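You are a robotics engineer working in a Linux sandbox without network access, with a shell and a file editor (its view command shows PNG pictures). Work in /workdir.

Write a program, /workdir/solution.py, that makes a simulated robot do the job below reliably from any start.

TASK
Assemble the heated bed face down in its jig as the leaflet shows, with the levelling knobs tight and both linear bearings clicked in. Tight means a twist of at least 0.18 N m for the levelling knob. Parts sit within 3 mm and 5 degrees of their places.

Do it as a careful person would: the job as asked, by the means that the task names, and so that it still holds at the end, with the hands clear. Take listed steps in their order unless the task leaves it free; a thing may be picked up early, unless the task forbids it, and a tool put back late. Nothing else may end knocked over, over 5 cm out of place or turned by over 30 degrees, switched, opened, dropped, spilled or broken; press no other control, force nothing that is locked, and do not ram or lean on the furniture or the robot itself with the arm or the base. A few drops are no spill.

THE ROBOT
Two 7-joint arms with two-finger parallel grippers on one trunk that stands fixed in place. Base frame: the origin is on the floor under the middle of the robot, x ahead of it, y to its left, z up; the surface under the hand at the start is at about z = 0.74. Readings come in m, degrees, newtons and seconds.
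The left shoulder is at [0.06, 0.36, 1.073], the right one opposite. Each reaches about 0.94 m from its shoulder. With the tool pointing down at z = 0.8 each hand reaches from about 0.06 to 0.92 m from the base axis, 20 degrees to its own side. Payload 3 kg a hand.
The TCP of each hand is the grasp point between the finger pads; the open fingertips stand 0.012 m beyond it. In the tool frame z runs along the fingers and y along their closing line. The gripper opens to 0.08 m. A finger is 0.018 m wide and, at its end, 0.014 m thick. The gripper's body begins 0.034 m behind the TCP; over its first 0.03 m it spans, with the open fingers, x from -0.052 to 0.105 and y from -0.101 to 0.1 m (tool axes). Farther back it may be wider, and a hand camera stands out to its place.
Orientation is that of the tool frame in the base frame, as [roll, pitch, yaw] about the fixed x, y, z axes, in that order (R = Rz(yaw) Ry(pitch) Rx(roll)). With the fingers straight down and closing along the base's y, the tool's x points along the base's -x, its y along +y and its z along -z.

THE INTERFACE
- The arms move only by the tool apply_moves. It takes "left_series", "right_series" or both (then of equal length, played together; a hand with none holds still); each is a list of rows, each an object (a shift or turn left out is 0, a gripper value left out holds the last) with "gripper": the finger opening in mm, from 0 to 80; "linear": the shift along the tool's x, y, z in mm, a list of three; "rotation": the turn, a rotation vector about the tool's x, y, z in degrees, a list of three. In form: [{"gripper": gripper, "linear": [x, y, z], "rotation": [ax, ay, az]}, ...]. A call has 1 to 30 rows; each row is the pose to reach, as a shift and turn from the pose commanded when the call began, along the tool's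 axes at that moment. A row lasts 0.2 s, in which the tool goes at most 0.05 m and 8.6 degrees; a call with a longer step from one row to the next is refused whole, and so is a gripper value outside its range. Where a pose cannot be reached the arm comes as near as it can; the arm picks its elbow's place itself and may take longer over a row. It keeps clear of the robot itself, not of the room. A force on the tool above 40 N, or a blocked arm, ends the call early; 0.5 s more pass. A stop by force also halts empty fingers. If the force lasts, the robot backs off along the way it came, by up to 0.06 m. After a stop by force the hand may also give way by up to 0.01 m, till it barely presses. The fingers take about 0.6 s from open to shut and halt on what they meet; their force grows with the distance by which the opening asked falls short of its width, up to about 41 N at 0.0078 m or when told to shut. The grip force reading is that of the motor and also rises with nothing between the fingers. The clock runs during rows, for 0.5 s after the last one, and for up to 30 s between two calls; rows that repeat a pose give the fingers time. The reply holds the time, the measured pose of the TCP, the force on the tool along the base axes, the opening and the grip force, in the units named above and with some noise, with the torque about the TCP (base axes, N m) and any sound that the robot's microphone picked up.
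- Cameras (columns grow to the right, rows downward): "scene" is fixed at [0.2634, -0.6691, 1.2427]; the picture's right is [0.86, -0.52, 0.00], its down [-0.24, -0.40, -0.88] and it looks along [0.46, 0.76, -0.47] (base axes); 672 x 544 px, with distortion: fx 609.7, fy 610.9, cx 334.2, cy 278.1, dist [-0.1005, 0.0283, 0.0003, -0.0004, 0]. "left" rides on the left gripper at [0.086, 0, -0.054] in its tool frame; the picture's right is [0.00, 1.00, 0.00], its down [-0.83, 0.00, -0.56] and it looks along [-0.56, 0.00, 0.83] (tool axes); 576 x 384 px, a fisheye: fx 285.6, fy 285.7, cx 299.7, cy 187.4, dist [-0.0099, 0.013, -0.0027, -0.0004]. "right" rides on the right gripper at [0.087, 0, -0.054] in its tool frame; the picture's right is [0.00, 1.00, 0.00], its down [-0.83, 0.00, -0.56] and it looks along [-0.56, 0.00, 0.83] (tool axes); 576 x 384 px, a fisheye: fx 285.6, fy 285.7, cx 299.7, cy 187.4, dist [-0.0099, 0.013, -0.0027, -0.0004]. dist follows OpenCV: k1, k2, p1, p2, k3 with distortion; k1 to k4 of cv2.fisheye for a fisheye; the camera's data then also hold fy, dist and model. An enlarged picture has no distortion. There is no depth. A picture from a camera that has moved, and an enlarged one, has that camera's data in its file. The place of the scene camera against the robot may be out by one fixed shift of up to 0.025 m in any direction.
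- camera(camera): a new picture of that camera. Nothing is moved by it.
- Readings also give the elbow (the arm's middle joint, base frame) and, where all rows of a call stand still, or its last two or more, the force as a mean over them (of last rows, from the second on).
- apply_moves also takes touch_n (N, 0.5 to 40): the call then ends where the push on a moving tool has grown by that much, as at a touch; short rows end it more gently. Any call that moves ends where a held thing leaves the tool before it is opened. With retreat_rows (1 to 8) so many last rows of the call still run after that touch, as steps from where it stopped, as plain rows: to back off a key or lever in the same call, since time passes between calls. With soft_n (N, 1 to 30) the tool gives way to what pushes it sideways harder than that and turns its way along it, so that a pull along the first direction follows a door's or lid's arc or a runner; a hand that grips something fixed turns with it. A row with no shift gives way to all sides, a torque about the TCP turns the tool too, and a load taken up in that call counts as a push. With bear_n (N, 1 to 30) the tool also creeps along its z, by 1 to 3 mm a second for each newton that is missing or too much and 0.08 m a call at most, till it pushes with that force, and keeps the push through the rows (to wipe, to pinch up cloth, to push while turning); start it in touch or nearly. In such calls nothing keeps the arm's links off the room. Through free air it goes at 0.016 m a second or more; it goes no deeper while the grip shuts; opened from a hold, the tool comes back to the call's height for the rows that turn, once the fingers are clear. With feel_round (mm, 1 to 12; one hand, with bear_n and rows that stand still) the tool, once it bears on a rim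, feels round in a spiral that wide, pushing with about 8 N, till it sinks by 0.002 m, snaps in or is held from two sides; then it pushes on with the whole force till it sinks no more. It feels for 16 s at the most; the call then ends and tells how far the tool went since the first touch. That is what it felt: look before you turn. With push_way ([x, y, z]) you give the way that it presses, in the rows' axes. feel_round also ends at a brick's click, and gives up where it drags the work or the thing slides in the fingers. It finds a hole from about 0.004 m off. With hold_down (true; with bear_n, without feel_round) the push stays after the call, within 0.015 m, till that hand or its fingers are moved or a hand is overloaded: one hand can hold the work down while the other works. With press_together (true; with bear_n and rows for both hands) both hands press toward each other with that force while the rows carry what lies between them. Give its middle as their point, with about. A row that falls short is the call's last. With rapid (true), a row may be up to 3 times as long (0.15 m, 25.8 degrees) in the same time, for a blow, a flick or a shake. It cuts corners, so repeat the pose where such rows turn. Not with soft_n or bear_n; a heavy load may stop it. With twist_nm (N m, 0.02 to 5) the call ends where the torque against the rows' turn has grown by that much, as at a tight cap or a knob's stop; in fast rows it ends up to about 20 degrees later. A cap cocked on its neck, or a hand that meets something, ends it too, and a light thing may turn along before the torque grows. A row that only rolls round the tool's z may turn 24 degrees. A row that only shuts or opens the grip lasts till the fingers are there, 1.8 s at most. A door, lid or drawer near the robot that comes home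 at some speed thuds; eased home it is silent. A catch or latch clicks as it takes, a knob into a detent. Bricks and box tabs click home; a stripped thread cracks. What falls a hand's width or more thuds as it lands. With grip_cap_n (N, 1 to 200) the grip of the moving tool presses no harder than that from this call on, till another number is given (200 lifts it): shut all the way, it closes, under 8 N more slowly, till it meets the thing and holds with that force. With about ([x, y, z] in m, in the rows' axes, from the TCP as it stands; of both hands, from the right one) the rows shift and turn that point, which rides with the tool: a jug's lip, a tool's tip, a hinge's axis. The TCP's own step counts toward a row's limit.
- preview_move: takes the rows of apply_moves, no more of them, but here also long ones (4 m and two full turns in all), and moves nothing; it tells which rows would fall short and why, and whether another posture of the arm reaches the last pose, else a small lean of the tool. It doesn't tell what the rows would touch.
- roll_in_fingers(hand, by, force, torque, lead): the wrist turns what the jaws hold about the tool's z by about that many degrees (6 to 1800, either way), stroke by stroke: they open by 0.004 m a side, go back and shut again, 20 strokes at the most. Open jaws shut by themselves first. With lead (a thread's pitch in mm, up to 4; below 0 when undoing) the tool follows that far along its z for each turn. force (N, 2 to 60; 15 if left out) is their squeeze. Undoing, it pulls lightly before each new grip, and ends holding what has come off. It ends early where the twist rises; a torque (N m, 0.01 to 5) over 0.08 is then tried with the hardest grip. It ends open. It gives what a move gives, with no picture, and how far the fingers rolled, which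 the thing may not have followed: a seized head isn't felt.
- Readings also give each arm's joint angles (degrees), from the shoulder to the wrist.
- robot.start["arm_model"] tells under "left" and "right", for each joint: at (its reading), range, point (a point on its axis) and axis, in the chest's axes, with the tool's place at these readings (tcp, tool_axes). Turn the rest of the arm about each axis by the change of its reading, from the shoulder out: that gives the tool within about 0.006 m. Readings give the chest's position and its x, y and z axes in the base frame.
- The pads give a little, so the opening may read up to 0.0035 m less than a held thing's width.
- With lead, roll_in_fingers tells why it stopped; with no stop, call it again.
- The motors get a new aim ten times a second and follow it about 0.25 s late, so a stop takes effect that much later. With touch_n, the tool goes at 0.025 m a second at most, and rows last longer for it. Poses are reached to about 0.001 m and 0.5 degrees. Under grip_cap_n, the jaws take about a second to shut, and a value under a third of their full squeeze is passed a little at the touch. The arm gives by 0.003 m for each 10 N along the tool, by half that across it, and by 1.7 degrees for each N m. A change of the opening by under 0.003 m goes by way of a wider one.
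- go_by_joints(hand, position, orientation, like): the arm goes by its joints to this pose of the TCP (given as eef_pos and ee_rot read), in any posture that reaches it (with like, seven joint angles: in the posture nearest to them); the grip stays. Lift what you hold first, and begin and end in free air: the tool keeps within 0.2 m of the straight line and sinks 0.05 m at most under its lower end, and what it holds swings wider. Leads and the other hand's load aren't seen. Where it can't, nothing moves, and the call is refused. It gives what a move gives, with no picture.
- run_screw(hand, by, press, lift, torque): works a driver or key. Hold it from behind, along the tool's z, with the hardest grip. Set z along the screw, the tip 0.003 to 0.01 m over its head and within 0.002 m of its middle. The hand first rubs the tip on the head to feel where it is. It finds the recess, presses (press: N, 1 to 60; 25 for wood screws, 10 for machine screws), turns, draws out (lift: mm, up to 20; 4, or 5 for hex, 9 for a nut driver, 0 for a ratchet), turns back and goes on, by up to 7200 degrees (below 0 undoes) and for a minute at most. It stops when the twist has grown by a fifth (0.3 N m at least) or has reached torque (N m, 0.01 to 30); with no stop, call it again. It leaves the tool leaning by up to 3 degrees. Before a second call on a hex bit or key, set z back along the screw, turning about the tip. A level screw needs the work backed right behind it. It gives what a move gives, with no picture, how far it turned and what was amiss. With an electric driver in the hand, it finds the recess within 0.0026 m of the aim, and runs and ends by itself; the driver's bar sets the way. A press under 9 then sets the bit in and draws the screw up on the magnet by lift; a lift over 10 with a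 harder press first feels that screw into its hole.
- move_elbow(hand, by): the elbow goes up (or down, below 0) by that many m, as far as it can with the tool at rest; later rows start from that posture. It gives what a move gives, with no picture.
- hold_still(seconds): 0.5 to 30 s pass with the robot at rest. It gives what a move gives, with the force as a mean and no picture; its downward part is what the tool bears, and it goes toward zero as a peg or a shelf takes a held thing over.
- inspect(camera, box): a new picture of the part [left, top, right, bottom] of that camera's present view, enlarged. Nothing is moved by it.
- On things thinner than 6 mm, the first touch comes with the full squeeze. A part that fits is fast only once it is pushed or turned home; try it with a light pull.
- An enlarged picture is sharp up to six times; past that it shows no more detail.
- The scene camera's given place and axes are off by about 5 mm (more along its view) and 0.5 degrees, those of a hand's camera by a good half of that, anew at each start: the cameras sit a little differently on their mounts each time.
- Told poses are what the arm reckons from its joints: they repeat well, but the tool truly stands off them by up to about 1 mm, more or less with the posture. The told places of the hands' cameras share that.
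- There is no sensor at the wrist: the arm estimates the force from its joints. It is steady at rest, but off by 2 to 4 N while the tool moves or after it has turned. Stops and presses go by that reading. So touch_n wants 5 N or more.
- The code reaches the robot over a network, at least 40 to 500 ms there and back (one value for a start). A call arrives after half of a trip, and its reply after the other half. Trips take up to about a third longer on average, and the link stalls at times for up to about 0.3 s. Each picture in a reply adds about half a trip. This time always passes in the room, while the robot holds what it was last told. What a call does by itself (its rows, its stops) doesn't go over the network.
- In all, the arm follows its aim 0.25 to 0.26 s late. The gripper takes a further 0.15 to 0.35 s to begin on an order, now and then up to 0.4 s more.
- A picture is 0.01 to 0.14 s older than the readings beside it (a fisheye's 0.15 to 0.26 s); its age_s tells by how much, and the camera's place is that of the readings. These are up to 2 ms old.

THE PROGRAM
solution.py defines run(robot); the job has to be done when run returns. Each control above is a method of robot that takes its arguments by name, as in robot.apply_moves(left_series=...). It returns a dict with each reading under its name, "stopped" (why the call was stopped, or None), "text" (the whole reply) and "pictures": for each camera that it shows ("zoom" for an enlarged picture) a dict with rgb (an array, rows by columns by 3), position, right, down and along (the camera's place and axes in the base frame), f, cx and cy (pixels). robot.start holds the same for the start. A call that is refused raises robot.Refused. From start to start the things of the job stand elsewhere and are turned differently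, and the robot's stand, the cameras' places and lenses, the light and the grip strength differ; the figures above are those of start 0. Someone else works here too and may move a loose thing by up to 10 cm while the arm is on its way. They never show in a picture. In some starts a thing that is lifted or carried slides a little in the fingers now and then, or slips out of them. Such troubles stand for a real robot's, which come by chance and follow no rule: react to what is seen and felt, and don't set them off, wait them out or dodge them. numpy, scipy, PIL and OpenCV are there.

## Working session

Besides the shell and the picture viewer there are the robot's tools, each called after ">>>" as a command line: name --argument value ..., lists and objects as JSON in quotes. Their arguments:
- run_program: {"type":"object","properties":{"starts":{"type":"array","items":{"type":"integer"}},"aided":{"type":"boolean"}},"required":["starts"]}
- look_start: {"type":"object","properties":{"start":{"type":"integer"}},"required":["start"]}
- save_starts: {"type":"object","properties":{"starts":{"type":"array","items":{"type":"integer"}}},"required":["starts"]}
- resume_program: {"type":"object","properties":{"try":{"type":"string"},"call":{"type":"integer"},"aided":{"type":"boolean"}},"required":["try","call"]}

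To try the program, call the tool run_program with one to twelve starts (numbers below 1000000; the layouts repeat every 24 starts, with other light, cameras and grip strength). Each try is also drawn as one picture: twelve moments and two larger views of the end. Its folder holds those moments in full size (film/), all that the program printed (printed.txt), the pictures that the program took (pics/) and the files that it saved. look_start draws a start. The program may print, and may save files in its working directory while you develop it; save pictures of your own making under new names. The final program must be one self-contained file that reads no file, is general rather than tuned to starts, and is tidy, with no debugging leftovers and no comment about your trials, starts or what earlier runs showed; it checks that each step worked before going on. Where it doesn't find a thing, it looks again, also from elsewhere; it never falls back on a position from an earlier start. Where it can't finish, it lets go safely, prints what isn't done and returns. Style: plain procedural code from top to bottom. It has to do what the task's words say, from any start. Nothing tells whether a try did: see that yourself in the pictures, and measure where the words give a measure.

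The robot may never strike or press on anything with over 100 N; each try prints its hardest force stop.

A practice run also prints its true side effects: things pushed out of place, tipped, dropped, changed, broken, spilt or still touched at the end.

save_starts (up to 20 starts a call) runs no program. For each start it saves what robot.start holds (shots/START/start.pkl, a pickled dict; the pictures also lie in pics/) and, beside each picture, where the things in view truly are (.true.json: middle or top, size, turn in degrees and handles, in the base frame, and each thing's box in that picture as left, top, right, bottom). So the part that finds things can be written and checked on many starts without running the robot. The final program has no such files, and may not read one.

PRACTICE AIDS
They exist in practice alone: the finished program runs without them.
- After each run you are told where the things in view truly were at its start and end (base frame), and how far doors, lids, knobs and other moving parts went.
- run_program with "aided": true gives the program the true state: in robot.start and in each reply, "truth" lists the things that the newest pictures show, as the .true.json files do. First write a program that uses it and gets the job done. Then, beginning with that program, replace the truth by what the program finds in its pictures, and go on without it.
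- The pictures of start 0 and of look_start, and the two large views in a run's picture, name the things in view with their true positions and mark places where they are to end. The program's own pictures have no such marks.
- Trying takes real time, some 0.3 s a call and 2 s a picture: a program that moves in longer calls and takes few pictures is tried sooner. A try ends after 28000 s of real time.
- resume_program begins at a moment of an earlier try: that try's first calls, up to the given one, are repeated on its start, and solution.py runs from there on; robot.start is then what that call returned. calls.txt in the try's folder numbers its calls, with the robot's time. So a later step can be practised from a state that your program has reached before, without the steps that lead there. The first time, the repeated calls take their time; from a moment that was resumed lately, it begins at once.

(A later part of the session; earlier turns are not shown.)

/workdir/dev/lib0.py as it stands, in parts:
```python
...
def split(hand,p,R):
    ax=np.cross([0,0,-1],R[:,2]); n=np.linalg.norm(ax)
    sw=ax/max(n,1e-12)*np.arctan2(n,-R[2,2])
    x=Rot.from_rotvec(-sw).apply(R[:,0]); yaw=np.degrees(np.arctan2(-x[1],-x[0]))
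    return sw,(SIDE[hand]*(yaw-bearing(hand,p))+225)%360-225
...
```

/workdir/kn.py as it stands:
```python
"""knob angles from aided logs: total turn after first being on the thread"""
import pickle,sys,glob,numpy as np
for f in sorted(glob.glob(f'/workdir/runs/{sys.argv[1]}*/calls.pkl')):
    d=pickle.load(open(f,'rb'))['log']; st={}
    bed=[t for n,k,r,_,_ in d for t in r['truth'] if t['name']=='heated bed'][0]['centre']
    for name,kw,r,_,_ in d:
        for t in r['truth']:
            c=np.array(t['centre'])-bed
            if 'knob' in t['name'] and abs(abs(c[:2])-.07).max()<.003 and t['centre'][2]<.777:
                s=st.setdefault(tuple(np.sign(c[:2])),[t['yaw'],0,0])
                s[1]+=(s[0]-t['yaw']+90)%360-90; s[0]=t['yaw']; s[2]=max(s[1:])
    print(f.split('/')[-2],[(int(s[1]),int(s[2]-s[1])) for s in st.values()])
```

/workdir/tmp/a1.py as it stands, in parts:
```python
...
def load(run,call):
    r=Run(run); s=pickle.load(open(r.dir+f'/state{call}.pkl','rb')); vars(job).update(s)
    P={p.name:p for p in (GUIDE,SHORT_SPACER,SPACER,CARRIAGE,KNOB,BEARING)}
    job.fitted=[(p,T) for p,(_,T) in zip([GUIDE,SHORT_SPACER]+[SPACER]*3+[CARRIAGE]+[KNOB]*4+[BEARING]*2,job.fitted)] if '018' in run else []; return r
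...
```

>>> run_program --starts '[9,5,36,42,44,39,51,56,28,31]' --aided true

```text
start 9: the program ran to its end; ended at 1321 s after 636 calls; force stops 0; side effects: none; picture: runs/023_start9/film.png
truly, at the start (base frame, m): cable guide middle [0.81, 0.042, 0.747], turned -69.0 degrees; short silicone spacer middle [0.602, 0.176, 0.747], turned -3.0 degrees; silicone spacer middle [0.605, 0.089, 0.749], turned -82.0 degrees; silicone spacer middle [0.829, -0.148, 0.749], turned 15.0 degrees; silicone spacer middle [0.872, -0.127, 0.749], turned 78.0 degrees; bed carriage middle [0.713, 0.513, 0.749], turned -138.0 degrees; linear bearing middle [0.672, -0.12, 0.747], turned -166.0 degrees; linear bearing middle [0.739, 0.036, 0.747], turned 87.0 degrees; levelling knob middle [0.566, 0.229, 0.747], turned 28.0 degrees; levelling knob middle [0.596, -0.04, 0.747], turned 149.0 degrees; levelling knob middle [0.66, 0.041, 0.747], turned 122.0 degrees; levelling knob middle [0.885, 0.496, 0.747], turned -135.0 degrees; pinned planet carrier middle [0.68, -0.245, 0.755], turned -70.0 degrees; bare stepper motor middle [0.67, -0.355, 0.771], turned -86.0 degrees; heated bed middle [0.755, 0.24, 0.758], turned -90.0 degrees; ring gear housing middle [0.807, -0.318, 0.751], turned -78.0 degrees
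truly, at the end (base frame, m): cable guide middle [0.83, 0.184, 0.75], turned -88.0 degrees; short silicone spacer middle [0.825, 0.17, 0.753], turned 36.0 degrees; silicone spacer middle [0.824, 0.31, 0.752], turned -17.0 degrees; silicone spacer middle [0.684, 0.31, 0.752], turned 72.0 degrees; silicone spacer middle [0.684, 0.171, 0.752], turned 161.0 degrees; bed carriage middle [0.755, 0.241, 0.77], turned 90.0 degrees; linear bearing middle [0.718, 0.241, 0.775], turned -90.0 degrees; linear bearing middle [0.792, 0.241, 0.774], turned 90.0 degrees; levelling knob middle [0.824, 0.17, 0.77], turned -84.0 degrees; levelling knob middle [0.825, 0.31, 0.77], turned 140.0 degrees; levelling knob middle [0.685, 0.31, 0.77], turned 55.0 degrees; levelling knob middle [0.684, 0.17, 0.77], turned 105.0 degrees; bare stepper motor middle [0.67, -0.355, 0.771], turned -86.0 degrees; bearing bridge middle [0.828, -0.656, 0.758], turned -98.0 degrees; pinned planet carrier middle [0.68, -0.245, 0.755], turned -70.0 degrees; ring gear housing middle [0.807, -0.318, 0.751], turned -78.0 degrees
The heated bed is assembled.

start 5: the program ran to its end; ended at 1342 s after 632 calls; force stops 0; side effects: none; picture: runs/023_start5/film.png
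truly, at the start (base frame, m): cable guide middle [0.563, -0.024, 0.747], turned -24.0 degrees; short silicone spacer middle [0.663, -0.037, 0.747], turned 9.0 degrees; silicone spacer middle [0.908, -0.115, 0.749], turned 48.0 degrees; silicone spacer middle [0.594, 0.036, 0.749], turned -110.0 degrees; silicone spacer middle [0.444, 0.091, 0.749], turned 114.0 degrees; bed carriage middle [0.511, 0.421, 0.749], turned -94.0 degrees; linear bearing middle [0.484, 0.066, 0.747], turned 78.0 degrees; linear bearing middle [0.687, -0.165, 0.747], turned -1.0 degrees; levelling knob middle [0.771, 0.017, 0.747], turned -64.0 degrees; levelling knob middle [0.528, -0.134, 0.747], turned 175.0 degrees; levelling knob middle [0.468, -0.018, 0.747], turned -11.0 degrees; levelling knob middle [0.76, 0.342, 0.747], turned -19.0 degrees; pinned planet carrier middle [0.58, -0.295, 0.755], turned -70.0 degrees; bare stepper motor middle [0.57, -0.405, 0.771], turned -86.0 degrees; ring gear housing middle [0.707, -0.368, 0.751], turned -78.0 degrees; heated bed middle [0.655, 0.19, 0.758], turned -90.0 degrees
truly, at the end (base frame, m): cable guide middle [0.73, 0.134, 0.75], turned -91.0 degrees; short silicone spacer middle [0.725, 0.12, 0.753], turned 59.0 degrees; silicone spacer middle [0.585, 0.121, 0.752], turned 112.0 degrees; silicone spacer middle [0.725, 0.26, 0.752], turned 164.0 degrees; bed carriage middle [0.655, 0.19, 0.77], turned -90.0 degrees; linear bearing middle [0.692, 0.19, 0.774], turned 90.0 degrees; linear bearing middle [0.618, 0.19, 0.775], turned -91.0 degrees; levelling knob middle [0.584, 0.121, 0.77], turned 162.0 degrees; levelling knob middle [0.725, 0.26, 0.77], turned 142.0 degrees; levelling knob middle [0.724, 0.12, 0.77], turned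 -78.0 degrees; levelling knob middle [0.585, 0.261, 0.77], turned -150.0 degrees; bare stepper motor middle [0.57, -0.405, 0.771], turned -86.0 degrees; pinned planet carrier middle [0.58, -0.295, 0.755], turned -70.0 degrees; bearing bridge middle [0.728, -0.706, 0.758], turned -98.0 degrees; ring gear housing middle [0.707, -0.368, 0.751], turned -78.0 degrees; leaflet middle [0.899, -0.54, 0.873], turned -90.0 degrees
The heated bed is assembled.

start 36: the program ran to its end; ended at 1648 s after 809 calls; force stops 0; side effects: none; picture: runs/023_start36/film.png
truly, at the start (base frame, m): cable guide middle [0.767, -0.076, 0.747], turned 126.0 degrees; short silicone spacer middle [0.473, 0.007, 0.747], turned 79.0 degrees; silicone spacer middle [0.789, 0.043, 0.749], turned -109.0 degrees; silicone spacer middle [0.689, -0.063, 0.749], turned -128.0 degrees; silicone spacer middle [0.55, -0.225, 0.749], turned 50.0 degrees; bed carriage middle [0.443, 0.241, 0.749], turned -1.0 degrees; linear bearing middle [0.641, -0.066, 0.747], turned -121.0 degrees; linear bearing middle [0.519, -0.277, 0.747], turned 56.0 degrees; levelling knob middle [0.518, -0.056, 0.747], turned -51.0 degrees; levelling knob middle [0.644, -0.185, 0.747], turned 76.0 degrees; levelling knob middle [0.924, -0.245, 0.747], turned 73.0 degrees; levelling knob middle [0.902, 0.311, 0.747], turned -123.0 degrees; heated bed middle [0.655, 0.09, 0.758], turned -90.0 degrees; pinned planet carrier middle [0.58, -0.395, 0.755], turned -70.0 degrees; leaflet middle [0.927, 0.035, 0.873], turned -89.0 degrees; bare stepper motor middle [0.57, -0.505, 0.771], turned -86.0 degrees
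truly, at the end (base frame, m): cable guide middle [0.73, 0.033, 0.75], turned -90.0 degrees; short silicone spacer middle [0.725, 0.02, 0.753], turned 99.0 degrees; silicone spacer middle [0.585, 0.021, 0.752], turned 161.0 degrees; silicone spacer middle [0.726, 0.16, 0.752], turned -103.0 degrees; silicone spacer middle [0.585, 0.16, 0.752], turned 95.0 degrees; bed carriage middle [0.655, 0.091, 0.77], turned -90.0 degrees; linear bearing middle [0.618, 0.091, 0.775], turned -90.0 degrees; linear bearing middle [0.692, 0.091, 0.774], turned 90.0 degrees; levelling knob middle [0.725, 0.02, 0.77], turned -169.0 degrees; levelling knob middle [0.725, 0.16, 0.77], turned 54.0 degrees; levelling knob middle [0.585, 0.02, 0.77], turned 21.0 degrees; levelling knob middle [0.585, 0.16, 0.77], turned 152.0 degrees; bare stepper motor middle [0.57, -0.505, 0.771], turned -86.0 degrees; pinned planet carrier middle [0.58, -0.395, 0.755], turned -70.0 degrees; ring gear housing middle [0.707, -0.468, 0.751], turned -78.0 degrees; bearing bridge middle [0.728, -0.806, 0.758], turned -98.0 degrees
The heated bed is assembled.

start 42: the program ran to its end; ended at 1770 s after 970 calls; force stops 0; side effects: none; picture: runs/023_start42/film.png
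truly, at the start (base frame, m): cable guide middle [0.46, -0.067, 0.747], turned 82.0 degrees; short silicone spacer middle [0.666, -0.18, 0.747], turned 112.0 degrees; silicone spacer middle [0.441, -0.191, 0.749], turned 116.0 degrees; silicone spacer middle [0.646, -0.042, 0.749], turned -96.0 degrees; silicone spacer middle [0.654, -0.24, 0.749], turned -104.0 degrees; bed carriage middle [0.451, 0.368, 0.749], turned 135.0 degrees; linear bearing middle [0.899, -0.115, 0.747], turned 10.0 degrees; linear bearing middle [0.593, -0.085, 0.747], turned -9.0 degrees; levelling knob middle [0.49, 0.047, 0.747], turned 32.0 degrees; levelling knob middle [0.564, -0.155, 0.747], turned 3.0 degrees; levelling knob middle [0.818, -0.171, 0.747], turned 144.0 degrees; levelling knob middle [0.631, 0.282, 0.747], turned 135.0 degrees; pinned planet carrier middle [0.58, -0.345, 0.755], turned -70.0 degrees; bare stepper motor middle [0.57, -0.455, 0.771], turned -86.0 degrees; heated bed middle [0.655, 0.14, 0.758], turned -90.0 degrees; ring gear housing middle [0.707, -0.418, 0.751], turned -78.0 degrees
truly, at the end (base frame, m): cable guide middle [0.73, 0.084, 0.75], turned -90.0 degrees; short silicone spacer middle [0.724, 0.07, 0.753], turned -124.0 degrees; silicone spacer middle [0.725, 0.21, 0.752], turned -164.0 degrees; silicone spacer middle [0.584, 0.071, 0.752], turned -91.0 degrees; bed carriage middle [0.655, 0.14, 0.77], turned 90.0 degrees; linear bearing middle [0.618, 0.14, 0.775], turned -90.0 degrees; linear bearing middle [0.692, 0.14, 0.774], turned -91.0 degrees; levelling knob middle [0.725, 0.07, 0.77], turned 8.0 degrees; levelling knob middle [0.585, 0.211, 0.77], turned -67.0 degrees; levelling knob middle [0.585, 0.071, 0.77], turned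 108.0 degrees; levelling knob middle [0.725, 0.21, 0.77], turned 113.0 degrees; bare stepper motor middle [0.57, -0.455, 0.771], turned -86.0 degrees; pinned planet carrier middle [0.58, -0.345, 0.755], turned -70.0 degrees; ring gear housing middle [0.707, -0.418, 0.751], turned -78.0 degrees; bearing bridge middle [0.728, -0.756, 0.758], turned -98.0 degrees; leaflet middle [0.899, -0.59, 0.873], turned -90.0 degrees
The heated bed is assembled.

start 44: the program ran to its end; ended at 1245 s after 683 calls; force stops 0; side effects: none; picture: runs/023_start44/film.png
truly, at the start (base frame, m): cable guide middle [0.636, -0.015, 0.747], turned -80.0 degrees; short silicone spacer middle [0.777, 0.143, 0.747], turned 174.0 degrees; silicone spacer middle [0.585, -0.107, 0.749], turned -111.0 degrees; silicone spacer middle [0.43, 0.038, 0.749], turned -60.0 degrees; silicone spacer middle [0.746, -0.079, 0.749], turned -35.0 degrees; bed carriage middle [0.533, 0.379, 0.749], turned -36.0 degrees; linear bearing middle [0.515, -0.066, 0.747], turned -88.0 degrees; linear bearing middle [0.59, -0.19, 0.747], turned -92.0 degrees; levelling knob middle [0.916, -0.177, 0.747], turned 127.0 degrees; levelling knob middle [0.574, -0.023, 0.747], turned 67.0 degrees; levelling knob middle [0.437, -0.163, 0.747], turned 159.0 degrees; levelling knob middle [0.704, 0.295, 0.747], turned 0.0 degrees; pinned planet carrier middle [0.58, -0.345, 0.755], turned -70.0 degrees; heated bed middle [0.655, 0.14, 0.758], turned -90.0 degrees; bare stepper motor middle [0.57, -0.455, 0.771], turned -86.0 degrees; ring gear housing middle [0.707, -0.418, 0.751], turned -78.0 degrees
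truly, at the end (base frame, m): cable guide middle [0.732, 0.084, 0.75], turned -90.0 degrees; short silicone spacer middle [0.726, 0.07, 0.753], turned 96.0 degrees; silicone spacer middle [0.585, 0.209, 0.752], turned -77.0 degrees; silicone spacer middle [0.585, 0.07, 0.752], turned 45.0 degrees; bed carriage middle [0.656, 0.14, 0.77], turned -90.0 degrees; linear bearing middle [0.693, 0.14, 0.774], turned -90.0 degrees; linear bearing middle [0.619, 0.14, 0.775], turned -91.0 degrees; levelling knob middle [0.586, 0.07, 0.77], turned 41.0 degrees; levelling knob middle [0.726, 0.07, 0.77], turned -28.0 degrees; levelling knob middle [0.726, 0.21, 0.77], turned 141.0 degrees; levelling knob middle [0.586, 0.21, 0.77], turned -93.0 degrees; bare stepper motor middle [0.57, -0.455, 0.771], turned -86.0 degrees; pinned planet carrier middle [0.58, -0.345, 0.755], turned -70.0 degrees; ring gear housing middle [0.707, -0.418, 0.751], turned -78.0 degrees; bearing bridge middle [0.728, -0.756, 0.758], turned -98.0 degrees; leaflet middle [0.899, -0.59, 0.873], turned -90.0 degrees
The heated bed is assembled.

start 39: the program ran to its end; ended at 1133 s after 666 calls; force stops 0; side effects: none; picture: runs/023_start39/film.png
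truly, at the start (base frame, m): cable guide middle [0.78, -0.118, 0.747], turned 10.0 degrees; short silicone spacer middle [0.603, -0.053, 0.747], turned 111.0 degrees; silicone spacer middle [0.781, 0.236, 0.749], turned 115.0 degrees; silicone spacer middle [0.675, 0.002, 0.749], turned -47.0 degrees; silicone spacer middle [0.368, 0.0, 0.749], turned -62.0 degrees; bed carriage middle [0.574, 0.482, 0.749], turned -159.0 degrees; linear bearing middle [0.663, 0.049, 0.747], turned 143.0 degrees; linear bearing middle [0.734, -0.173, 0.747], turned 11.0 degrees; levelling knob middle [0.49, 0.16, 0.747], turned 20.0 degrees; levelling knob middle [0.477, 0.0, 0.747], turned 29.0 degrees; levelling knob middle [0.579, -0.172, 0.747], turned -177.0 degrees; levelling knob middle [0.757, 0.365, 0.747], turned -115.0 degrees; pinned planet carrier middle [0.58, -0.295, 0.755], turned -70.0 degrees; heated bed middle [0.655, 0.19, 0.758], turned -90.0 degrees; bare stepper motor middle [0.57, -0.405, 0.771], turned -86.0 degrees; ring gear housing middle [0.707, -0.368, 0.751], turned -78.0 degrees
truly, at the end (base frame, m): cable guide middle [0.73, 0.134, 0.75], turned -90.0 degrees; short silicone spacer middle [0.724, 0.12, 0.753], turned 180.0 degrees; silicone spacer middle [0.585, 0.261, 0.752], turned 55.0 degrees; silicone spacer middle [0.585, 0.121, 0.752], turned -44.0 degrees; bed carriage middle [0.655, 0.191, 0.77], turned 90.0 degrees; linear bearing middle [0.692, 0.19, 0.774], turned 90.0 degrees; linear bearing middle [0.618, 0.191, 0.775], turned -91.0 degrees; levelling knob middle [0.724, 0.12, 0.77], turned -76.0 degrees; levelling knob middle [0.725, 0.26, 0.77], turned -3.0 degrees; levelling knob middle [0.584, 0.121, 0.77], turned 143.0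 degrees; levelling knob middle [0.585, 0.261, 0.77], turned 123.0 degrees; bare stepper motor middle [0.57, -0.405, 0.771], turned -86.0 degrees; pinned planet carrier middle [0.58, -0.295, 0.755], turned -70.0 degrees; bearing bridge middle [0.728, -0.706, 0.758], turned -98.0 degrees; ring gear housing middle [0.707, -0.368, 0.751], turned -78.0 degrees; leaflet middle [0.899, -0.54, 0.873], turned -90.0 degrees
The heated bed is assembled.

start 51: the program ran to its end; ended at 1382 s after 760 calls; force stops 0; side effects: none; picture: runs/023_start51/film.png
truly, at the start (base frame, m): cable guide middle [0.771, 0.029, 0.747], turned 57.0 degrees; short silicone spacer middle [0.585, -0.086, 0.747], turned -69.0 degrees; silicone spacer middle [0.541, -0.024, 0.749], turned -70.0 degrees; silicone spacer middle [0.493, -0.073, 0.749], turned 178.0 degrees; silicone spacer middle [0.494, 0.144, 0.749], turned 178.0 degrees; bed carriage middle [0.625, 0.429, 0.749], turned 87.0 degrees; linear bearing middle [0.655, 0.033, 0.747], turned 166.0 degrees; linear bearing middle [0.411, 0.073, 0.747], turned 174.0 degrees; levelling knob middle [0.602, -0.173, 0.747], turned 3.0 degrees; levelling knob middle [0.875, -0.172, 0.747], turned 24.0 degrees; levelling knob middle [0.799, -0.164, 0.747], turned -169.0 degrees; levelling knob middle [0.8, 0.364, 0.747], turned 95.0 degrees; heated bed middle [0.705, 0.19, 0.758], turned -90.0 degrees; pinned planet carrier middle [0.63, -0.295, 0.755], turned -70.0 degrees; bare stepper motor middle [0.62, -0.405, 0.771], turned -86.0 degrees; ring gear housing middle [0.757, -0.368, 0.751], turned -78.0 degrees
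truly, at the end (base frame, m): cable guide middle [0.78, 0.134, 0.75], turned -91.0 degrees; short silicone spacer middle [0.774, 0.12, 0.753], turned 28.0 degrees; silicone spacer middle [0.635, 0.12, 0.752], turned -51.0 degrees; silicone spacer middle [0.635, 0.26, 0.752], turned -146.0 degrees; silicone spacer middle [0.776, 0.259, 0.752], turned -127.0 degrees; bed carriage middle [0.706, 0.19, 0.77], turned 90.0 degrees; linear bearing middle [0.669, 0.191, 0.775], turned 90.0 degrees; linear bearing middle [0.743, 0.19, 0.774], turned 90.0 degrees; levelling knob middle [0.775, 0.26, 0.77], turned 31.0 degrees; levelling knob middle [0.635, 0.121, 0.77], turned -7.0 degrees; levelling knob middle [0.635, 0.261, 0.77], turned 131.0 degrees; levelling knob middle [0.775, 0.12, 0.77], turned 46.0 degrees; bare stepper motor middle [0.62, -0.405, 0.771], turned -86.0 degrees; pinned planet carrier middle [0.63, -0.295, 0.755], turned -70.0 degrees; ring gear housing middle [0.757, -0.368, 0.751], turned -78.0 degrees; bearing bridge middle [0.778, -0.706, 0.758], turned -98.0 degrees
The heated bed is assembled.

start 56: the program ran to its end; ended at 1373 s after 650 calls; force stops 0; side effects: none; picture: runs/023_start56/film.png
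truly, at the start (base frame, m): cable guide middle [0.558, -0.124, 0.747], turned 66.0 degrees; short silicone spacer middle [0.607, -0.207, 0.747], turned 54.0 degrees; silicone spacer middle [0.832, 0.189, 0.749], turned 157.0 degrees; silicone spacer middle [0.728, -0.228, 0.749], turned 14.0 degrees; silicone spacer middle [0.567, 0.162, 0.749], turned -5.0 degrees; bed carriage middle [0.605, 0.459, 0.749], turned 100.0 degrees; linear bearing middle [0.734, 0.001, 0.747], turned -171.0 degrees; linear bearing middle [0.679, -0.124, 0.747], turned -22.0 degrees; levelling knob middle [0.498, 0.082, 0.747], turned 166.0 degrees; levelling knob middle [0.664, -0.061, 0.747], turned 63.0 degrees; levelling knob middle [0.564, -0.041, 0.747], turned 4.0 degrees; levelling knob middle [0.747, 0.376, 0.747], turned -51.0 degrees; pinned planet carrier middle [0.63, -0.295, 0.755], turned -70.0 degrees; heated bed middle [0.705, 0.19, 0.758], turned -90.0 degrees; bare stepper motor middle [0.62, -0.405, 0.771], turned -86.0 degrees; ring gear housing middle [0.757, -0.368, 0.751], turned -78.0 degrees
truly, at the end (base frame, m): cable guide middle [0.78, 0.133, 0.75], turned -90.0 degrees; short silicone spacer middle [0.774, 0.119, 0.753], turned 159.0 degrees; silicone spacer middle [0.634, 0.121, 0.752], turned 57.0 degrees; bed carriage middle [0.705, 0.19, 0.77], turned 90.0 degrees; linear bearing middle [0.742, 0.189, 0.774], turned 90.0 degrees; linear bearing middle [0.668, 0.19, 0.775], turned -90.0 degrees; levelling knob middle [0.774, 0.12, 0.77], turned 40.0 degrees; levelling knob middle [0.634, 0.12, 0.77], turned 14.0 degrees; levelling knob middle [0.775, 0.26, 0.77], turned -1.0 degrees; levelling knob middle [0.635, 0.26, 0.77], turned -152.0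 degrees; bare stepper motor middle [0.62, -0.405, 0.771], turned -86.0 degrees; pinned planet carrier middle [0.63, -0.295, 0.755], turned -70.0 degrees; ring gear housing middle [0.757, -0.368, 0.751], turned -78.0 degrees; bearing bridge middle [0.778, -0.706, 0.758], turned -98.0 degrees
The heated bed is assembled.

start 28: the program ran to its end; ended at 283 s after 199 calls; force stops 0; side effects: none; picture: runs/023_start28/film.png
truly, at the start (base frame, m): cable guide middle [0.915, -0.229, 0.747], turned 136.0 degrees; short silicone spacer middle [0.825, 0.053, 0.747], turned 20.0 degrees; silicone spacer middle [0.736, -0.158, 0.749], turned -169.0 degrees; silicone spacer middle [0.514, 0.05, 0.749], turned 44.0 degrees; silicone spacer middle [0.767, -0.344, 0.749], turned -99.0 degrees; bed carriage middle [0.575, 0.341, 0.749], turned 10.0 degrees; linear bearing middle [0.623, -0.058, 0.747], turned -157.0 degrees; linear bearing middle [0.517, -0.106, 0.747], turned 58.0 degrees; levelling knob middle [0.548, -0.252, 0.747], turned -164.0 degrees; levelling knob middle [0.641, -0.147, 0.747], turned -106.0 degrees; levelling knob middle [0.726, -0.079, 0.747], turned -86.0 degrees; levelling knob middle [0.776, 0.285, 0.747], turned -19.0 degrees; pinned planet carrier middle [0.63, -0.395, 0.755], turned -70.0 degrees; heated bed middle [0.705, 0.09, 0.758], turned -90.0 degrees; bare stepper motor middle [0.62, -0.505, 0.771], turned -86.0 degrees; ring gear housing middle [0.757, -0.468, 0.751], turned -78.0 degrees
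truly, at the end (base frame, m): cable guide middle [0.948, -0.318, 0.747], turned 128.0 degrees; short silicone spacer middle [0.825, 0.053, 0.747], turned 20.0 degrees; silicone spacer middle [0.736, -0.158, 0.749], turned -169.0 degrees; silicone spacer middle [0.514, 0.05, 0.749], turned 44.0 degrees; silicone spacer middle [0.767, -0.344, 0.749], turned -99.0 degrees; bed carriage middle [0.575, 0.341, 0.749], turned 10.0 degrees; linear bearing middle [0.623, -0.058, 0.747], turned -157.0 degrees; linear bearing middle [0.517, -0.106, 0.747], turned 58.0 degrees; levelling knob middle [0.548, -0.252, 0.747], turned -164.0 degrees; levelling knob middle [0.641, -0.147, 0.747], turned -106.0 degrees; levelling knob middle [0.726, -0.079, 0.747], turned -86.0 degrees; levelling knob middle [0.776, 0.285, 0.747], turned -19.0 degrees; bare stepper motor middle [0.62, -0.505, 0.771], turned -86.0 degrees; pinned planet carrier middle [0.63, -0.395, 0.755], turned -70.0 degrees; ring gear housing middle [0.757, -0.468, 0.751], turned -78.0 degrees; bearing bridge middle [0.778, -0.806, 0.758], turned -98.0 degrees
Stopped: dev stop surveys. Not done: cable guide, short spacer, spacer, spacer, spacer, carriage, knob, knob, knob, knob, bearing, bearing

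start 31: the program ran to its end; ended at 1487 s after 919 calls; force stops 0; side effects: none; picture: runs/023_start31/film.png
truly, at the start (base frame, m): cable guide middle [0.731, -0.088, 0.747], turned 23.0 degrees; short silicone spacer middle [0.668, -0.077, 0.747], turned 123.0 degrees; silicone spacer middle [0.446, -0.065, 0.749], turned -128.0 degrees; silicone spacer middle [0.809, 0.018, 0.749], turned 121.0 degrees; silicone spacer middle [0.843, -0.272, 0.749], turned -77.0 degrees; bed carriage middle [0.598, 0.424, 0.749], turned 149.0 degrees; linear bearing middle [0.529, -0.174, 0.747], turned -145.0 degrees; linear bearing middle [0.485, -0.279, 0.747], turned 79.0 degrees; levelling knob middle [0.608, -0.21, 0.747], turned 135.0 degrees; levelling knob middle [0.511, -0.021, 0.747], turned -20.0 degrees; levelling knob middle [0.59, -0.061, 0.747], turned -115.0 degrees; levelling knob middle [0.464, 0.136, 0.747], turned 134.0 degrees; heated bed middle [0.655, 0.09, 0.758], turned -90.0 degrees; pinned planet carrier middle [0.58, -0.395, 0.755], turned -70.0 degrees; bare stepper motor middle [0.57, -0.505, 0.771], turned -86.0 degrees; ring gear housing middle [0.707, -0.469, 0.751], turned -78.0 degrees
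truly, at the end (base frame, m): cable guide middle [0.73, 0.034, 0.75], turned -89.0 degrees; short silicone spacer middle [0.725, 0.02, 0.753], turned 138.0 degrees; silicone spacer middle [0.585, 0.16, 0.752], turned 35.0 degrees; silicone spacer middle [0.585, 0.021, 0.752], turned -57.0 degrees; bed carriage middle [0.656, 0.09, 0.77], turned 90.0 degrees; linear bearing middle [0.529, -0.174, 0.747], turned -145.0 degrees; linear bearing middle [0.693, 0.09, 0.774], turned 90.0 degrees; levelling knob middle [0.584, 0.021, 0.77], turned 87.0 degrees; levelling knob middle [0.725, 0.16, 0.77], turned -29.0 degrees; levelling knob middle [0.585, 0.161, 0.77], turned -170.0 degrees; levelling knob middle [0.724, 0.02, 0.77], turned 20.0 degrees; bare stepper motor middle [0.57, -0.505, 0.771], turned -86.0 degrees; pinned planet carrier middle [0.58, -0.395, 0.755], turned -70.0 degrees; ring gear housing middle [0.707, -0.469, 0.751], turned -78.0 degrees; bearing bridge middle [0.727, -0.807, 0.758], turned -98.0 degrees; leaflet middle [0.899, -0.64, 0.873], turned -90.0 degrees
Stopped: no bearing could be found and taken. Not done: bearing
```

```bash
cd /workdir; python3 an.py 023; python3 kn.py 023; grep -E "^  >" runs/023_start28/trace.txt | cut -c1-200 | head -20
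```

```text
5 | ca33:.pd.pi sh79:.pi sp104:.pi sp129:.pi sp154:.pd.pi ca201:.pi kn229:.pi17[2,43,50,45,20] kn306:.pi17[37,12,41,20,19] kn383:.pi18[16,35,44,27,27] kn463:.pi17[29,43,35,13,46] be540:.pi be572:.pd.pi
9 | ca33:.pi sh58:.p~~i sp87:.pi sp112:.pd.pi sp159:.pd.pi ca206:.pi kn234:.pi17[13,37,26,47,67] kn311:.pi20[63,19,17,23,32] kn397:.pi17[27,61,10,22,58] kn474:.pd.pi16[16,28,29,22,19] be568:.pi be600:.pi
28 | ca33:.PS.GG.GGS.GG.GGS
31 | ca33:.pd.pi sh81:.pi sp106:.pi sp131:.pd.pi sp176:.pd.pi ca223:.pi kn251:.pi17[2,37,36,32,38] kn328:.p!IF.pi16[14,34,31,30,27] kn441:.pi16[4,26,26,30,31] kn515:.pd.pi17[25,26,7,18,36] be614:..P....pd.pi be702:.x19S.x10
36 | ca33:.pd.p!IF.pi sh119:.p~i sp146:.pi sp171:.pd.pi sp218:.pi ca243:.pi kn271:.pi17[8,55,44,42,19] kn348:.pd.pi18[13,17,49,25,19] kn450:.pd.pi18[60,26,36,-11,51] kn550:.GG.p!d.pd.pd.pi16[-1,36,36,20,35] be715:.pd.pi be771:.pi
39 | ca33:.pd.pi sh80:.p!IF.pi sp144:.pi sp169:.!P.pi sp209:.pi ca234:.pi kn262:.pi18[18,40,39,15,48] kn342:.pi18[24,38,1,17,23] kn422:.pi18[13,53,57,12,44] kn502:.pi16[2,37,20,32,24] be576:.pi be606:..p!d.pi
42 | ca33:.pi sh59:.pd.pi sp106:.pd.pi sp153:.pi sp178:.pd.P.pi ca232:.pi kn260:.pi78[14,29,37,63,39] kn520:.pi40[0,44,27,41,29] kn666:.pi18[38,9,19,35,38] kn746:.pd.pi17[24,34,4,20,24] be845:.pi be875:.GG.p!d.pi
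44 | ca33:.pi sh58:.pi sp83:.pi sp108:.pi sp133:.pd.pi ca180:.pi kn208:.pi17[-6,42,40,26,37] kn285:.p~i16[10,29,21,21,51] kn361:.pi16[6,35,45,34,47] kn435:.GG.pd.pi18[38,11,17,41,24] be569:.pi be601:.pd.p~~i!POPM
51 | ca33:.pi sh60:.pi sp85:.pi sp110:.pi sp135:.pi ca160:.pi kn188:.pi42[42,21,4,44,23] kn340:.pi41[42,-17,46,40,19] kn489:.pd.pi16[0,22,38,40,34] kn585:.pd.P.pi18[53,42,8,12,27] be694:.pi be724:.pi
56 | ca33:.pi sh60:.pd.p~i sp109:.pi sp134:.pi sp159:.pd.pi ca206:.pi kn234:.pi17[1,33,45,27,43] kn311:.pi16[1,46,64,30,19] kn385:.pi21[30,29,11,37,24] kn474:.pi20[-8,23,37,18,27] be560:.pi be590:.pd.pi
023_start28 []
023_start31 [(2260, 1), (2219, 0), (2239, 1), (2222, 0)]
023_start36 [(2269, 0), (2226, 0), (2248, 1), (2229, 0)]
023_start39 [(2266, 0), (2223, 0), (2245, 0), (2227, 1)]
023_start42 [(2273, 0), (2227, 1), (2255, 0), (2232, 0)]
023_start44 [(2278, 1), (2229, 1), (2255, 1), (2239, 0)]
023_start5 [(2268, 0), (2227, 0), (2249, 1), (2238, 0)]
023_start51 [(2264, 1), (2219, 1), (2240, 0), (2227, 0)]
023_start56 [(2269, 1), (2221, 0), (2252, 0), (2235, 1)]
023_start9 [(2274, 1), (2229, 1), (2255, 0), (2234, 0)]
  > plan_seat(cable guide, [ 70. -70.   3.]y-90t0) -> (left, [ 70. -70.   3.]y-90t0)
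  > plan_seat(cable guide, [ 70. -70.   3.]y-90t0) -> (left, [ 70. -70.   3.]y-90t0)
  > best_spot(cable guide, left, ()) -> [ 922. -232.  745.]
  > match(.., cable guide, [ 922. -232.  745.]) -> (0.74, [ 909.3 -215.6  740. ]y140t0)
  > plan_grip(right, left, cable guide, [ 910.1 -214.9  739.8]y136t0, ()) -> pose=[ 918.5 -247.8  763.1]y-126t146 held=[-6.3 33.  23.7]y96t146 opening=23.50 ready=False
  > pick(right, cable guide, pose=[ 918.5 -247.8  763.1]y-126t146 held=[-6.3 33.  23.7]y96t146 opening=23.50 ready=False) -> False
  > best_spot(cable guide, left, ([ 922. -232.  745.])) -> None
  > best_spot(cable guide, left, ()) -> [ 952. -322.  745.]
  > match(.., cable guide, [ 952. -322.  745.]) -> (0.74, [ 944.2 -303.8  740. ]y130t0)
  > plan_grip(right, left, cable guide, [ 945.1 -303.3  739.8]y127t0, ([ 918.5 -247.8  763.1]y-126t146)) -> None
  > plan_grip(left, left, cable guide, [ 945.1 -303.3  739.8]y127t0, ([ 918.5 -247.8  763.1]y-126t146)) -> None
  > plan_drag(right, cable guide, [ 945.1 -303.3  739.8]y127t0) -> None
  > drag(right, cable guide, [ 945.1 -303.3  739.8]y127t0) -> None
  > best_spot(cable guide, left, ([ 952. -322.  745.])) -> [ 954. -320.  745.]
  > match(.., cable guide, [ 954. -320.  745.]) -> (0.74, [ 944.6 -303.4  740. ]y130t0)
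  > plan_grip(right, left, cable guide, [ 945.5 -303.2  739.9]y127t0, ([ 918.5 -247.8  763.1]y-126t146)) -> None
  > plan_grip(left, left, cable guide, [ 945.5 -303.2  739.9]y127t0, ([ 918.5 -247.8  763.1]y-126t146)) -> None
  > plan_drag(right, cable guide, [ 945.5 -303.2  739.9]y127t0) -> None
  > drag(right, cable guide, [ 945.5 -303.2  739.9]y127t0) -> None
  > best_spot(cable guide, left, ([ 952. -322.  745.], [ 954. -320.  745.])) -> None
```

```bash
cd /workdir && grep -A2000 "== call.*(bearing" runs/023_start31/trace.txt | grep -E "^  >|measure_loose|==" | sed -E 's/best_spot\(.*\) ->/best_spot ->/' | cut -c1-150 | head -50
```

```text
== call 614 (bearing, [37.   0.  34.5]y-90t0)
  > plan_seat(bearing, [37.   0.  34.5]y-90t0) -> (left, [37.   0.  34.5]y-90t0)
  > best_spot -> [ 534. -174.  745.]
  > match(.., bearing, [ 534. -174.  745.]) -> (0.61, [ 529.2 -175.6  747.5]y40t0)
  > confirm_bearing(left, [ 529.2 -175.6  747.5]y40t0) -> None
  > best_spot -> [ 488. -276.  745.]
  > match(.., bearing, [ 488. -276.  745.]) -> (0.49, [ 489.6 -279.2  747.5]y80t0)
  fit198 pic166 refine<measure_loose at=[ 483.8 -279.2  747.4] d=[ 0.   0.1 -0.1  0.  -0.  -0.4] q=1.00
  > confirm_bearing(right, [ 489.6 -279.2  747.5]y80t0) -> [ 483.8 -279.2  747.4]y80t0
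  > plan_grip(right, left, bearing, [ 483.8 -279.2  747.4]y80t0, ()) -> pose=[ 483.8 -279.2  753.1]y-100t180 held=[0.  0.  5.7]y180t180 opening=24.50 
  fit199 pic167 refine<measure_loose at=[ 475.7 -273.2  747.4] d=[ 0. -0.  0. -0.  0. -0.] q=0.00
  fit200 pic167 refine<measure_loose at=[ 475.7 -273.2  747.4] d=[ 0. -0.  0. -0.  0. -0.] q=0.00
  > pick(right, bearing, pose=[ 483.8 -279.2  753.1]y-100t180 held=[0.  0.  5.7]y180t180 opening=24.50 ready=False) -> False
  > best_spot -> [ 530. -176.  745.]
  > match(.., bearing, [ 530. -176.  745.]) -> (0.61, [ 529.2 -175.2  747.5]y30t0)
  > confirm_bearing(left, [ 529.2 -175.2  747.5]y30t0) -> None
  > best_spot -> [326. 200. 745.]
  > match(.., bearing, [326. 200. 745.]) -> (0.00, [314.  182.4 747.5]y90t0)
  > best_spot -> [ 568. -408.  745.]
  > match(.., bearing, [ 568. -408.  745.]) -> (0.14, [ 561.6 -387.2  747.5]y60t0)
  > best_spot -> [ 554. -320.  745.]
  > match(.., bearing, [ 554. -320.  745.]) -> (0.45, [ 553.2 -321.6  747.5]y150t0)
  fit201 pic179 refine<measure_loose at=[ 552.  -322.1  747.5] d=[-0.  -0.3  0.   0.   0.   3.1] q=1.00
  > confirm_bearing(right, [ 553.2 -321.6  747.5]y150t0) -> [ 552.  -322.1  747.5]y-27t0
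  > plan_grip(right, left, bearing, [ 552.  -322.1  747.5]y-27t0, ([ 483.8 -279.2  753.1]y-100t180)) -> pose=[ 552.  -322.1  754.5]y-117t180 held=[-0.
  > pick(right, bearing, pose=[ 552.  -322.1  754.5]y-117t180 held=[-0.  0.  7.]y-90t180 opening=54.50 ready=False) -> True
  > plan_set_down(right, left, bearing, [-0.  0.  7.]y-90t180) -> [ 420.  -180.   754.5]y-30t180
  > set_down(right, left, bearing, [-0.  0.  7.]y-90t180) -> None
  > best_spot -> [ 428. -180.  745.]
  > match(.., bearing, [ 428. -180.  745.]) -> (0.53, [ 425.6 -184.8  747.5]y50t0)
  fit204 pic187 refine<measure_loose at=[ 424.6 -182.6  747.4] d=[ 0.  -0.4 -0.1 -0.   0.   9.8] q=1.00
  > confirm_bearing(left, [ 425.6 -184.8  747.5]y50t0) -> [ 424.6 -182.6  747.4]y-120t0
  > plan_grip(left, left, bearing, [ 424.6 -182.6  747.4]y-120t0, ([ 483.8 -279.2  753.1]y-100t180)) -> pose=[ 424.6 -182.6  753.1]y60t180 held=[-0.  
  fit205 pic188 refine<measure_loose at=[ 424.  -182.8  747.5] d=[-0.  -0.2  0.1  0.  -0.  -0.1] q=1.00
  > pick(left, bearing, pose=[ 424.6 -182.6  753.1]y60t180 held=[-0.   0.   5.7]y180t180 opening=24.50 ready=True) -> True
  > click_in(left, [692.   89.4 779.6]y89t180) -> True
  > insert(left, bearing, [-0.   0.   5.7]y180t180, [692.   89.5 774.4]y-90t0) -> True
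  > bring(left, bearing, [692.   89.5 774.4]y-90t0) -> True
  > measure_fitted(left, bearing, [692.   89.5 774.4]y-90t0) -> [692.4  89.4 774.4]y-91t0
  > fit_part(bearing, [37.   0.  34.5]y-90t0) -> None
== call 702 (bearing, [-37.    0.   34.5]y-90t0)
  > plan_seat(bearing, [-37.    0.   34.5]y-90t0) -> (left, [-37.    0.   34.5]y-90t0)
  > best_spot -> [ 530. -166.  745.]
  > match(.., bearing, [ 530. -166.  745.]) -> (0.60, [ 529.2 -176.4  747.5]y30t0)
  > confirm_bearing(left, [ 529.2 -176.4  747.5]y30t0) -> None
  > best_spot -> [ 530. -178.  745.]
  > match(.., bearing, [ 530. -178.  745.]) -> (0.60, [ 529.2 -175.6  747.5]y30t0)
  > confirm_bearing(left, [ 529.2 -175.6  747.5]y30t0) -> None
  > best_spot -> [ 586. -380.  745.]
  > match(.., bearing, [ 586. -380.  745.]) -> (0.10, [ 562.  -386.4  747.5]y60t0)
```

```bash
cd /workdir && sed -n 1,200p runs/023_start28/trace.txt | grep -B6 "> pick.*False" | cut -c1-170; cat > tmp/mv.py <<'E'
import pickle,glob,numpy as np
for f in sorted(glob.glob('/workdir/runs/0[12]*/calls.pkl')):
    try: d=pickle.load(open(f,'rb'))['log']
    except Exception: continue
    if not d or 'truth' not in d[0][2]: continue
    prev=None; rd={}
    for i,(n,kw,r,_,_) in enumerate(d):
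        rd.update(r); cur=r['truth']
        if prev is not None and min(rd.get('left_finger_gap',1),rd.get('right_finger_gap',1))>.07 and pg>.07:
            for t in cur:
                same=[p for p in prev if p['name']==t['name']]
                if same and all(np.linalg.norm(np.subtract(p['centre'],t['centre']))>.004 for p in same):
                    gone=[p for p in same if all(np.linalg.norm(np.subtract(p['centre'],c['centre']))>.004 for c in cur if c['name']==t['name']) and np.linalg.norm(np.subtract(p['centre'],t['centre']))<.11]
                    if gone and n=='apply_moves':
                        D=lambda c:round(1000*min(np.hypot(c[0]-.06,c[1]-s) for s in (.36,-.36)))
                        print(f.split('/')[-2],i+1,t['name'],gone[0]['centre'][:2],t['centre'][:2],D(gone[0]['centre']),D(t['centre']))
        prev=cur; pg=min(rd.get('left_finger_gap',1),rd.get('right_finger_gap',1))
E
python3 tmp/mv.py; grep -B3 -A3 '!!' runs/023_start39/trace.txt | grep -A5 -B3 "^#17[0-9].*!!" | cut -c1-260
```

```text
#46 54 r fly<pick<take [ 918.2 -247.7  785.4] F=[0 0 1] Tz=0.15 g=23.5/0 q=22,-49 
#47 57 r creep<pick<take [ 918.6 -247.8  763.3] F=[ 0  2 -1] Tz=-0.02 g=23.5/0 q=22,-50 
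#48 58 r pick<take<bring [ 918.6 -248.   763.3] F=[-1  1 -1] Tz=-0.09 g=0.0/28 q=22,-50 
#49 59 r let_go<pick<take [ 918.6 -248.   763.3] F=[-1  1 -1] Tz=-0.13 g=24.0/0 q=22,-50 
#50 61 r fly<let_go<pick [ 918.7 -248.1  818.3] F=[ 0  3 -1] Tz=-0.21 g=24.0/0 q=22,-48 
#51 62 r let_go<pick<take [ 918.7 -248.   818.2] F=[ 0  3 -1] Tz=-0.28 g=79.9/0 q=22,-48 
  > pick(right, cable guide, pose=[ 918.5 -247.8  763.1]y-126t146 held=[-6.3 33.  23.7]y96t146 opening=23.50 ready=False) -> False
013_start27 102 silicone spacer [0.494, 0.144] [0.456, 0.218] 485 421
016_start27 60 short silicone spacer [0.585, -0.086] [0.635, -0.002] 592 677
018_start29 31 cable guide [0.563, -0.024] [0.531, -0.088] 605 544
018_start32 888 linear bearing [0.734, 0.001] [0.673, -0.065] 764 680
023_start31 637 linear bearing [0.485, -0.279] [0.552, -0.323] 433 493
023_start42 209 silicone spacer [0.46, -0.179] [0.476, -0.103] 439 489
023_start51 616 levelling knob [0.6, -0.082] [0.555, -0.01] 607 606
```

```bash
cd /workdir && python3 - <<'E'
import pickle
d=pickle.load(open('runs/023_start28/calls.pkl','rb'))
for i in range(42,52):
    n,kw,r,_,_=d['log'][i]
    print(i+1,n,r.get('clock'),r.get('right_eef_pos'),[(t['centre'],t['yaw'],t['tilt']) for t in r.get('truth',[]) if 'guide' in t['name']])
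E
sed -i 's/>.07 and pg>.07/>.02 and pg>.02 and max(rd.get("left_finger_force",0),rd.get("right_finger_force",0))<3 and pf<3/; s/prev=cur; pg=/prev=cur; pf=max(rd.get("left_finger_force",0),rd.get("right_finger_force",0)); pg=/' tmp/mv.py; python3 tmp/mv.py;  grep '!!' runs/023_start*/trace.txt | grep -v "touch\|snap" | cut -c1-230; grep -B6 -A6 "pop" runs/023_start44/trace.txt | cut -c1-200
```

```text
43 apply_moves 51.3 [0.9184, -0.2477, 0.82] [([0.915, -0.229, 0.747], 136.0, 0)]
44 inspect None None [([0.915, -0.229, 0.747], 136.0, 0)]
45 apply_moves 53.0 [0.9186, -0.2478, 0.8211] [([0.915, -0.229, 0.747], 136.0, 0)]
46 apply_moves 54.2 [0.9182, -0.2477, 0.7854] [([0.948, -0.318, 0.747], 128.0, 0)]
47 apply_moves 56.6 [0.9186, -0.2478, 0.7633] [([0.948, -0.318, 0.747], 128.0, 0)]
48 apply_moves 57.8 [0.9186, -0.248, 0.7633] [([0.948, -0.318, 0.747], 128.0, 0)]
49 apply_moves 59.1 [0.9186, -0.248, 0.7633] [([0.948, -0.318, 0.747], 128.0, 0)]
50 apply_moves 60.9 [0.9187, -0.2481, 0.8183] [([0.948, -0.318, 0.747], 128.0, 0)]
51 apply_moves 62.3 [0.9187, -0.248, 0.8182] [([0.948, -0.318, 0.747], 128.0, 0)]
52 apply_moves 64.9 [0.8296, -0.2598, 0.8505] [([0.948, -0.318, 0.747], 128.0, 0)]
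013_start27 102 silicone spacer [0.494, 0.144] [0.456, 0.218] 485 421
016_start27 60 short silicone spacer [0.585, -0.086] [0.635, -0.002] 592 677
016_start6 1412 levelling knob [0.521, -0.16] [0.597, -0.122] 503 587
016_start7 106 silicone spacer [0.446, -0.065] [0.394, -0.042] 486 461
018_start29 31 cable guide [0.563, -0.024] [0.531, -0.088] 605 544
018_start32 888 linear bearing [0.734, 0.001] [0.673, -0.065] 764 680
018_start35 692 levelling knob [0.559, -0.058] [0.548, -0.057] 583 574
018_start35 732 levelling knob [0.561, -0.061] [0.554, -0.061] 583 577
023_start28 46 cable guide [0.915, -0.229] [0.948, -0.318] 865 889
023_start31 637 linear bearing [0.485, -0.279] [0.552, -0.323] 433 493
023_start36 623 levelling knob [0.518, -0.14] [0.508, -0.137] 508 500
023_start42 209 silicone spacer [0.46, -0.179] [0.476, -0.103] 439 489
023_start51 616 levelling knob [0.6, -0.082] [0.555, -0.01] 607 606
runs/023_start31/trace.txt:#344 521 l fly<cross<travel [644.5  90.6 813.1] F=[1 0 1] Tz=0.03 g=0.0/18 q=38,-31 !! stopped in row 7 (left hand): the held thing left the tool
runs/023_start36/trace.txt:#71 120 l fly<cross<travel [541.3 -98.  811.3] F=[ 0  1 -1] Tz=-0.09 g=0.0/23 q=30,-13 !! stopped in row 7 (left hand): the held thing left the tool
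runs/023_start36/trace.txt:#600 1226 r fly<cross<travel [ 539.7 -141.6  812.3] F=[0 1 0] Tz=0.0 g=0.0/24 q=46,-29 !! stopped in row 1 (right hand): the held thing left the tool
runs/023_start39/trace.txt:#96 132 l fly<cross<travel [691.5  73.6 812. ] F=[-1  2  3] Tz=-0.1 g=0.0/30 q=20,-8 !! stopped in row 8 (left hand): the held thing left the tool
runs/023_start39/trace.txt:#185 248 l let_go<pick<take [674.6   1.5 812.1] F=[ 1  0 -2] Tz=-0.08 g=0.0/31 q=19,-34 !! stopped in row 1 (left hand): the held thing left the tool
runs/023_start39/trace.txt:#633 1091 r fly<cross<travel [622.  -93.9 812.5] F=[-3  0  0] Tz=-0.22 g=0.0/29 q=24,11 !! stopped in row 13 (right hand): the held thing left the tool
runs/023_start42/trace.txt:#935 1715 r creep<set_down<take [599.7 -74.4 779.3] F=[0 0 0] Tz=-0.03 g=0.0/21 q=22,-26 !! stopped in row 1 (right hand): the held thing left the tool
runs/023_start44/trace.txt:#658 1216 l let_go<bring<fit_part [620.8 140.7 780.4] F=[0 1 0] Tz=-0.11 g=18.9/0 q=36,-42 !! heard: pop
#654 1208 l stir<click_in<insert [619.6 140.8 781.4] F=[-1 -1  7] Tz=0.06 g=13.9/37 q=36,-43 
#655 1209 l creep<click_in<insert [619.7 140.8 781.4] F=[-3  2 13] Tz=0.08 g=13.9/37 q=36,-42 
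#656 1212 l stir<click_in<insert [619.8 141.  781.2] F=[-1  2  9] Tz=0.02 g=13.9/37 q=36,-42 
#657 1214 l creep<click_in<insert [619.7 141.4 780.8] F=[-3  2  1] Tz=-0.04 g=13.9/37 q=36,-42 !! heard: snap | stopped in row 5 (left hand): touch
  > click_in(left, [618.5 141.3 780.2]y90t179) -> True
  > insert(left, bearing, [0.  0.  5.7]y180t180, [618.5 140.6 774.4]y-90t0) -> True
#658 1216 l let_go<bring<fit_part [620.8 140.7 780.4] F=[0 1 0] Tz=-0.11 g=18.9/0 q=36,-42 !! heard: pop
#659 1218 l fly<let_go<bring [620.7 141.  835. ] F=[ 0  0 -1] Tz=-0.17 g=18.9/0 q=40,-45 
#660 1219 l let_go<bring<fit_part [620.7 140.9 834.9] F=[ 0  0 -1] Tz=-0.2 g=79.8/0 q=40,-45 
  > bring(left, bearing, [618.5 140.6 774.4]y-90t0) -> True
#661 1220 l fly<cross<travel [619.4 140.6 835.1] F=[1 0 0] Tz=-0.17 g=79.8/0 q=40,-45 
  fit210 pic170 refine<measure_fitted at=[619.5 140.4 774.5] d=[ 0.3  1.   0.   0.   0.  -1.4] q=0.78
  fit211 pic170 refine<measure_fitted at=[619.9 141.3 775. ] d=[-0.6  1.4 -4.4 -0.1  1.8 -0.3] q=0.62
```

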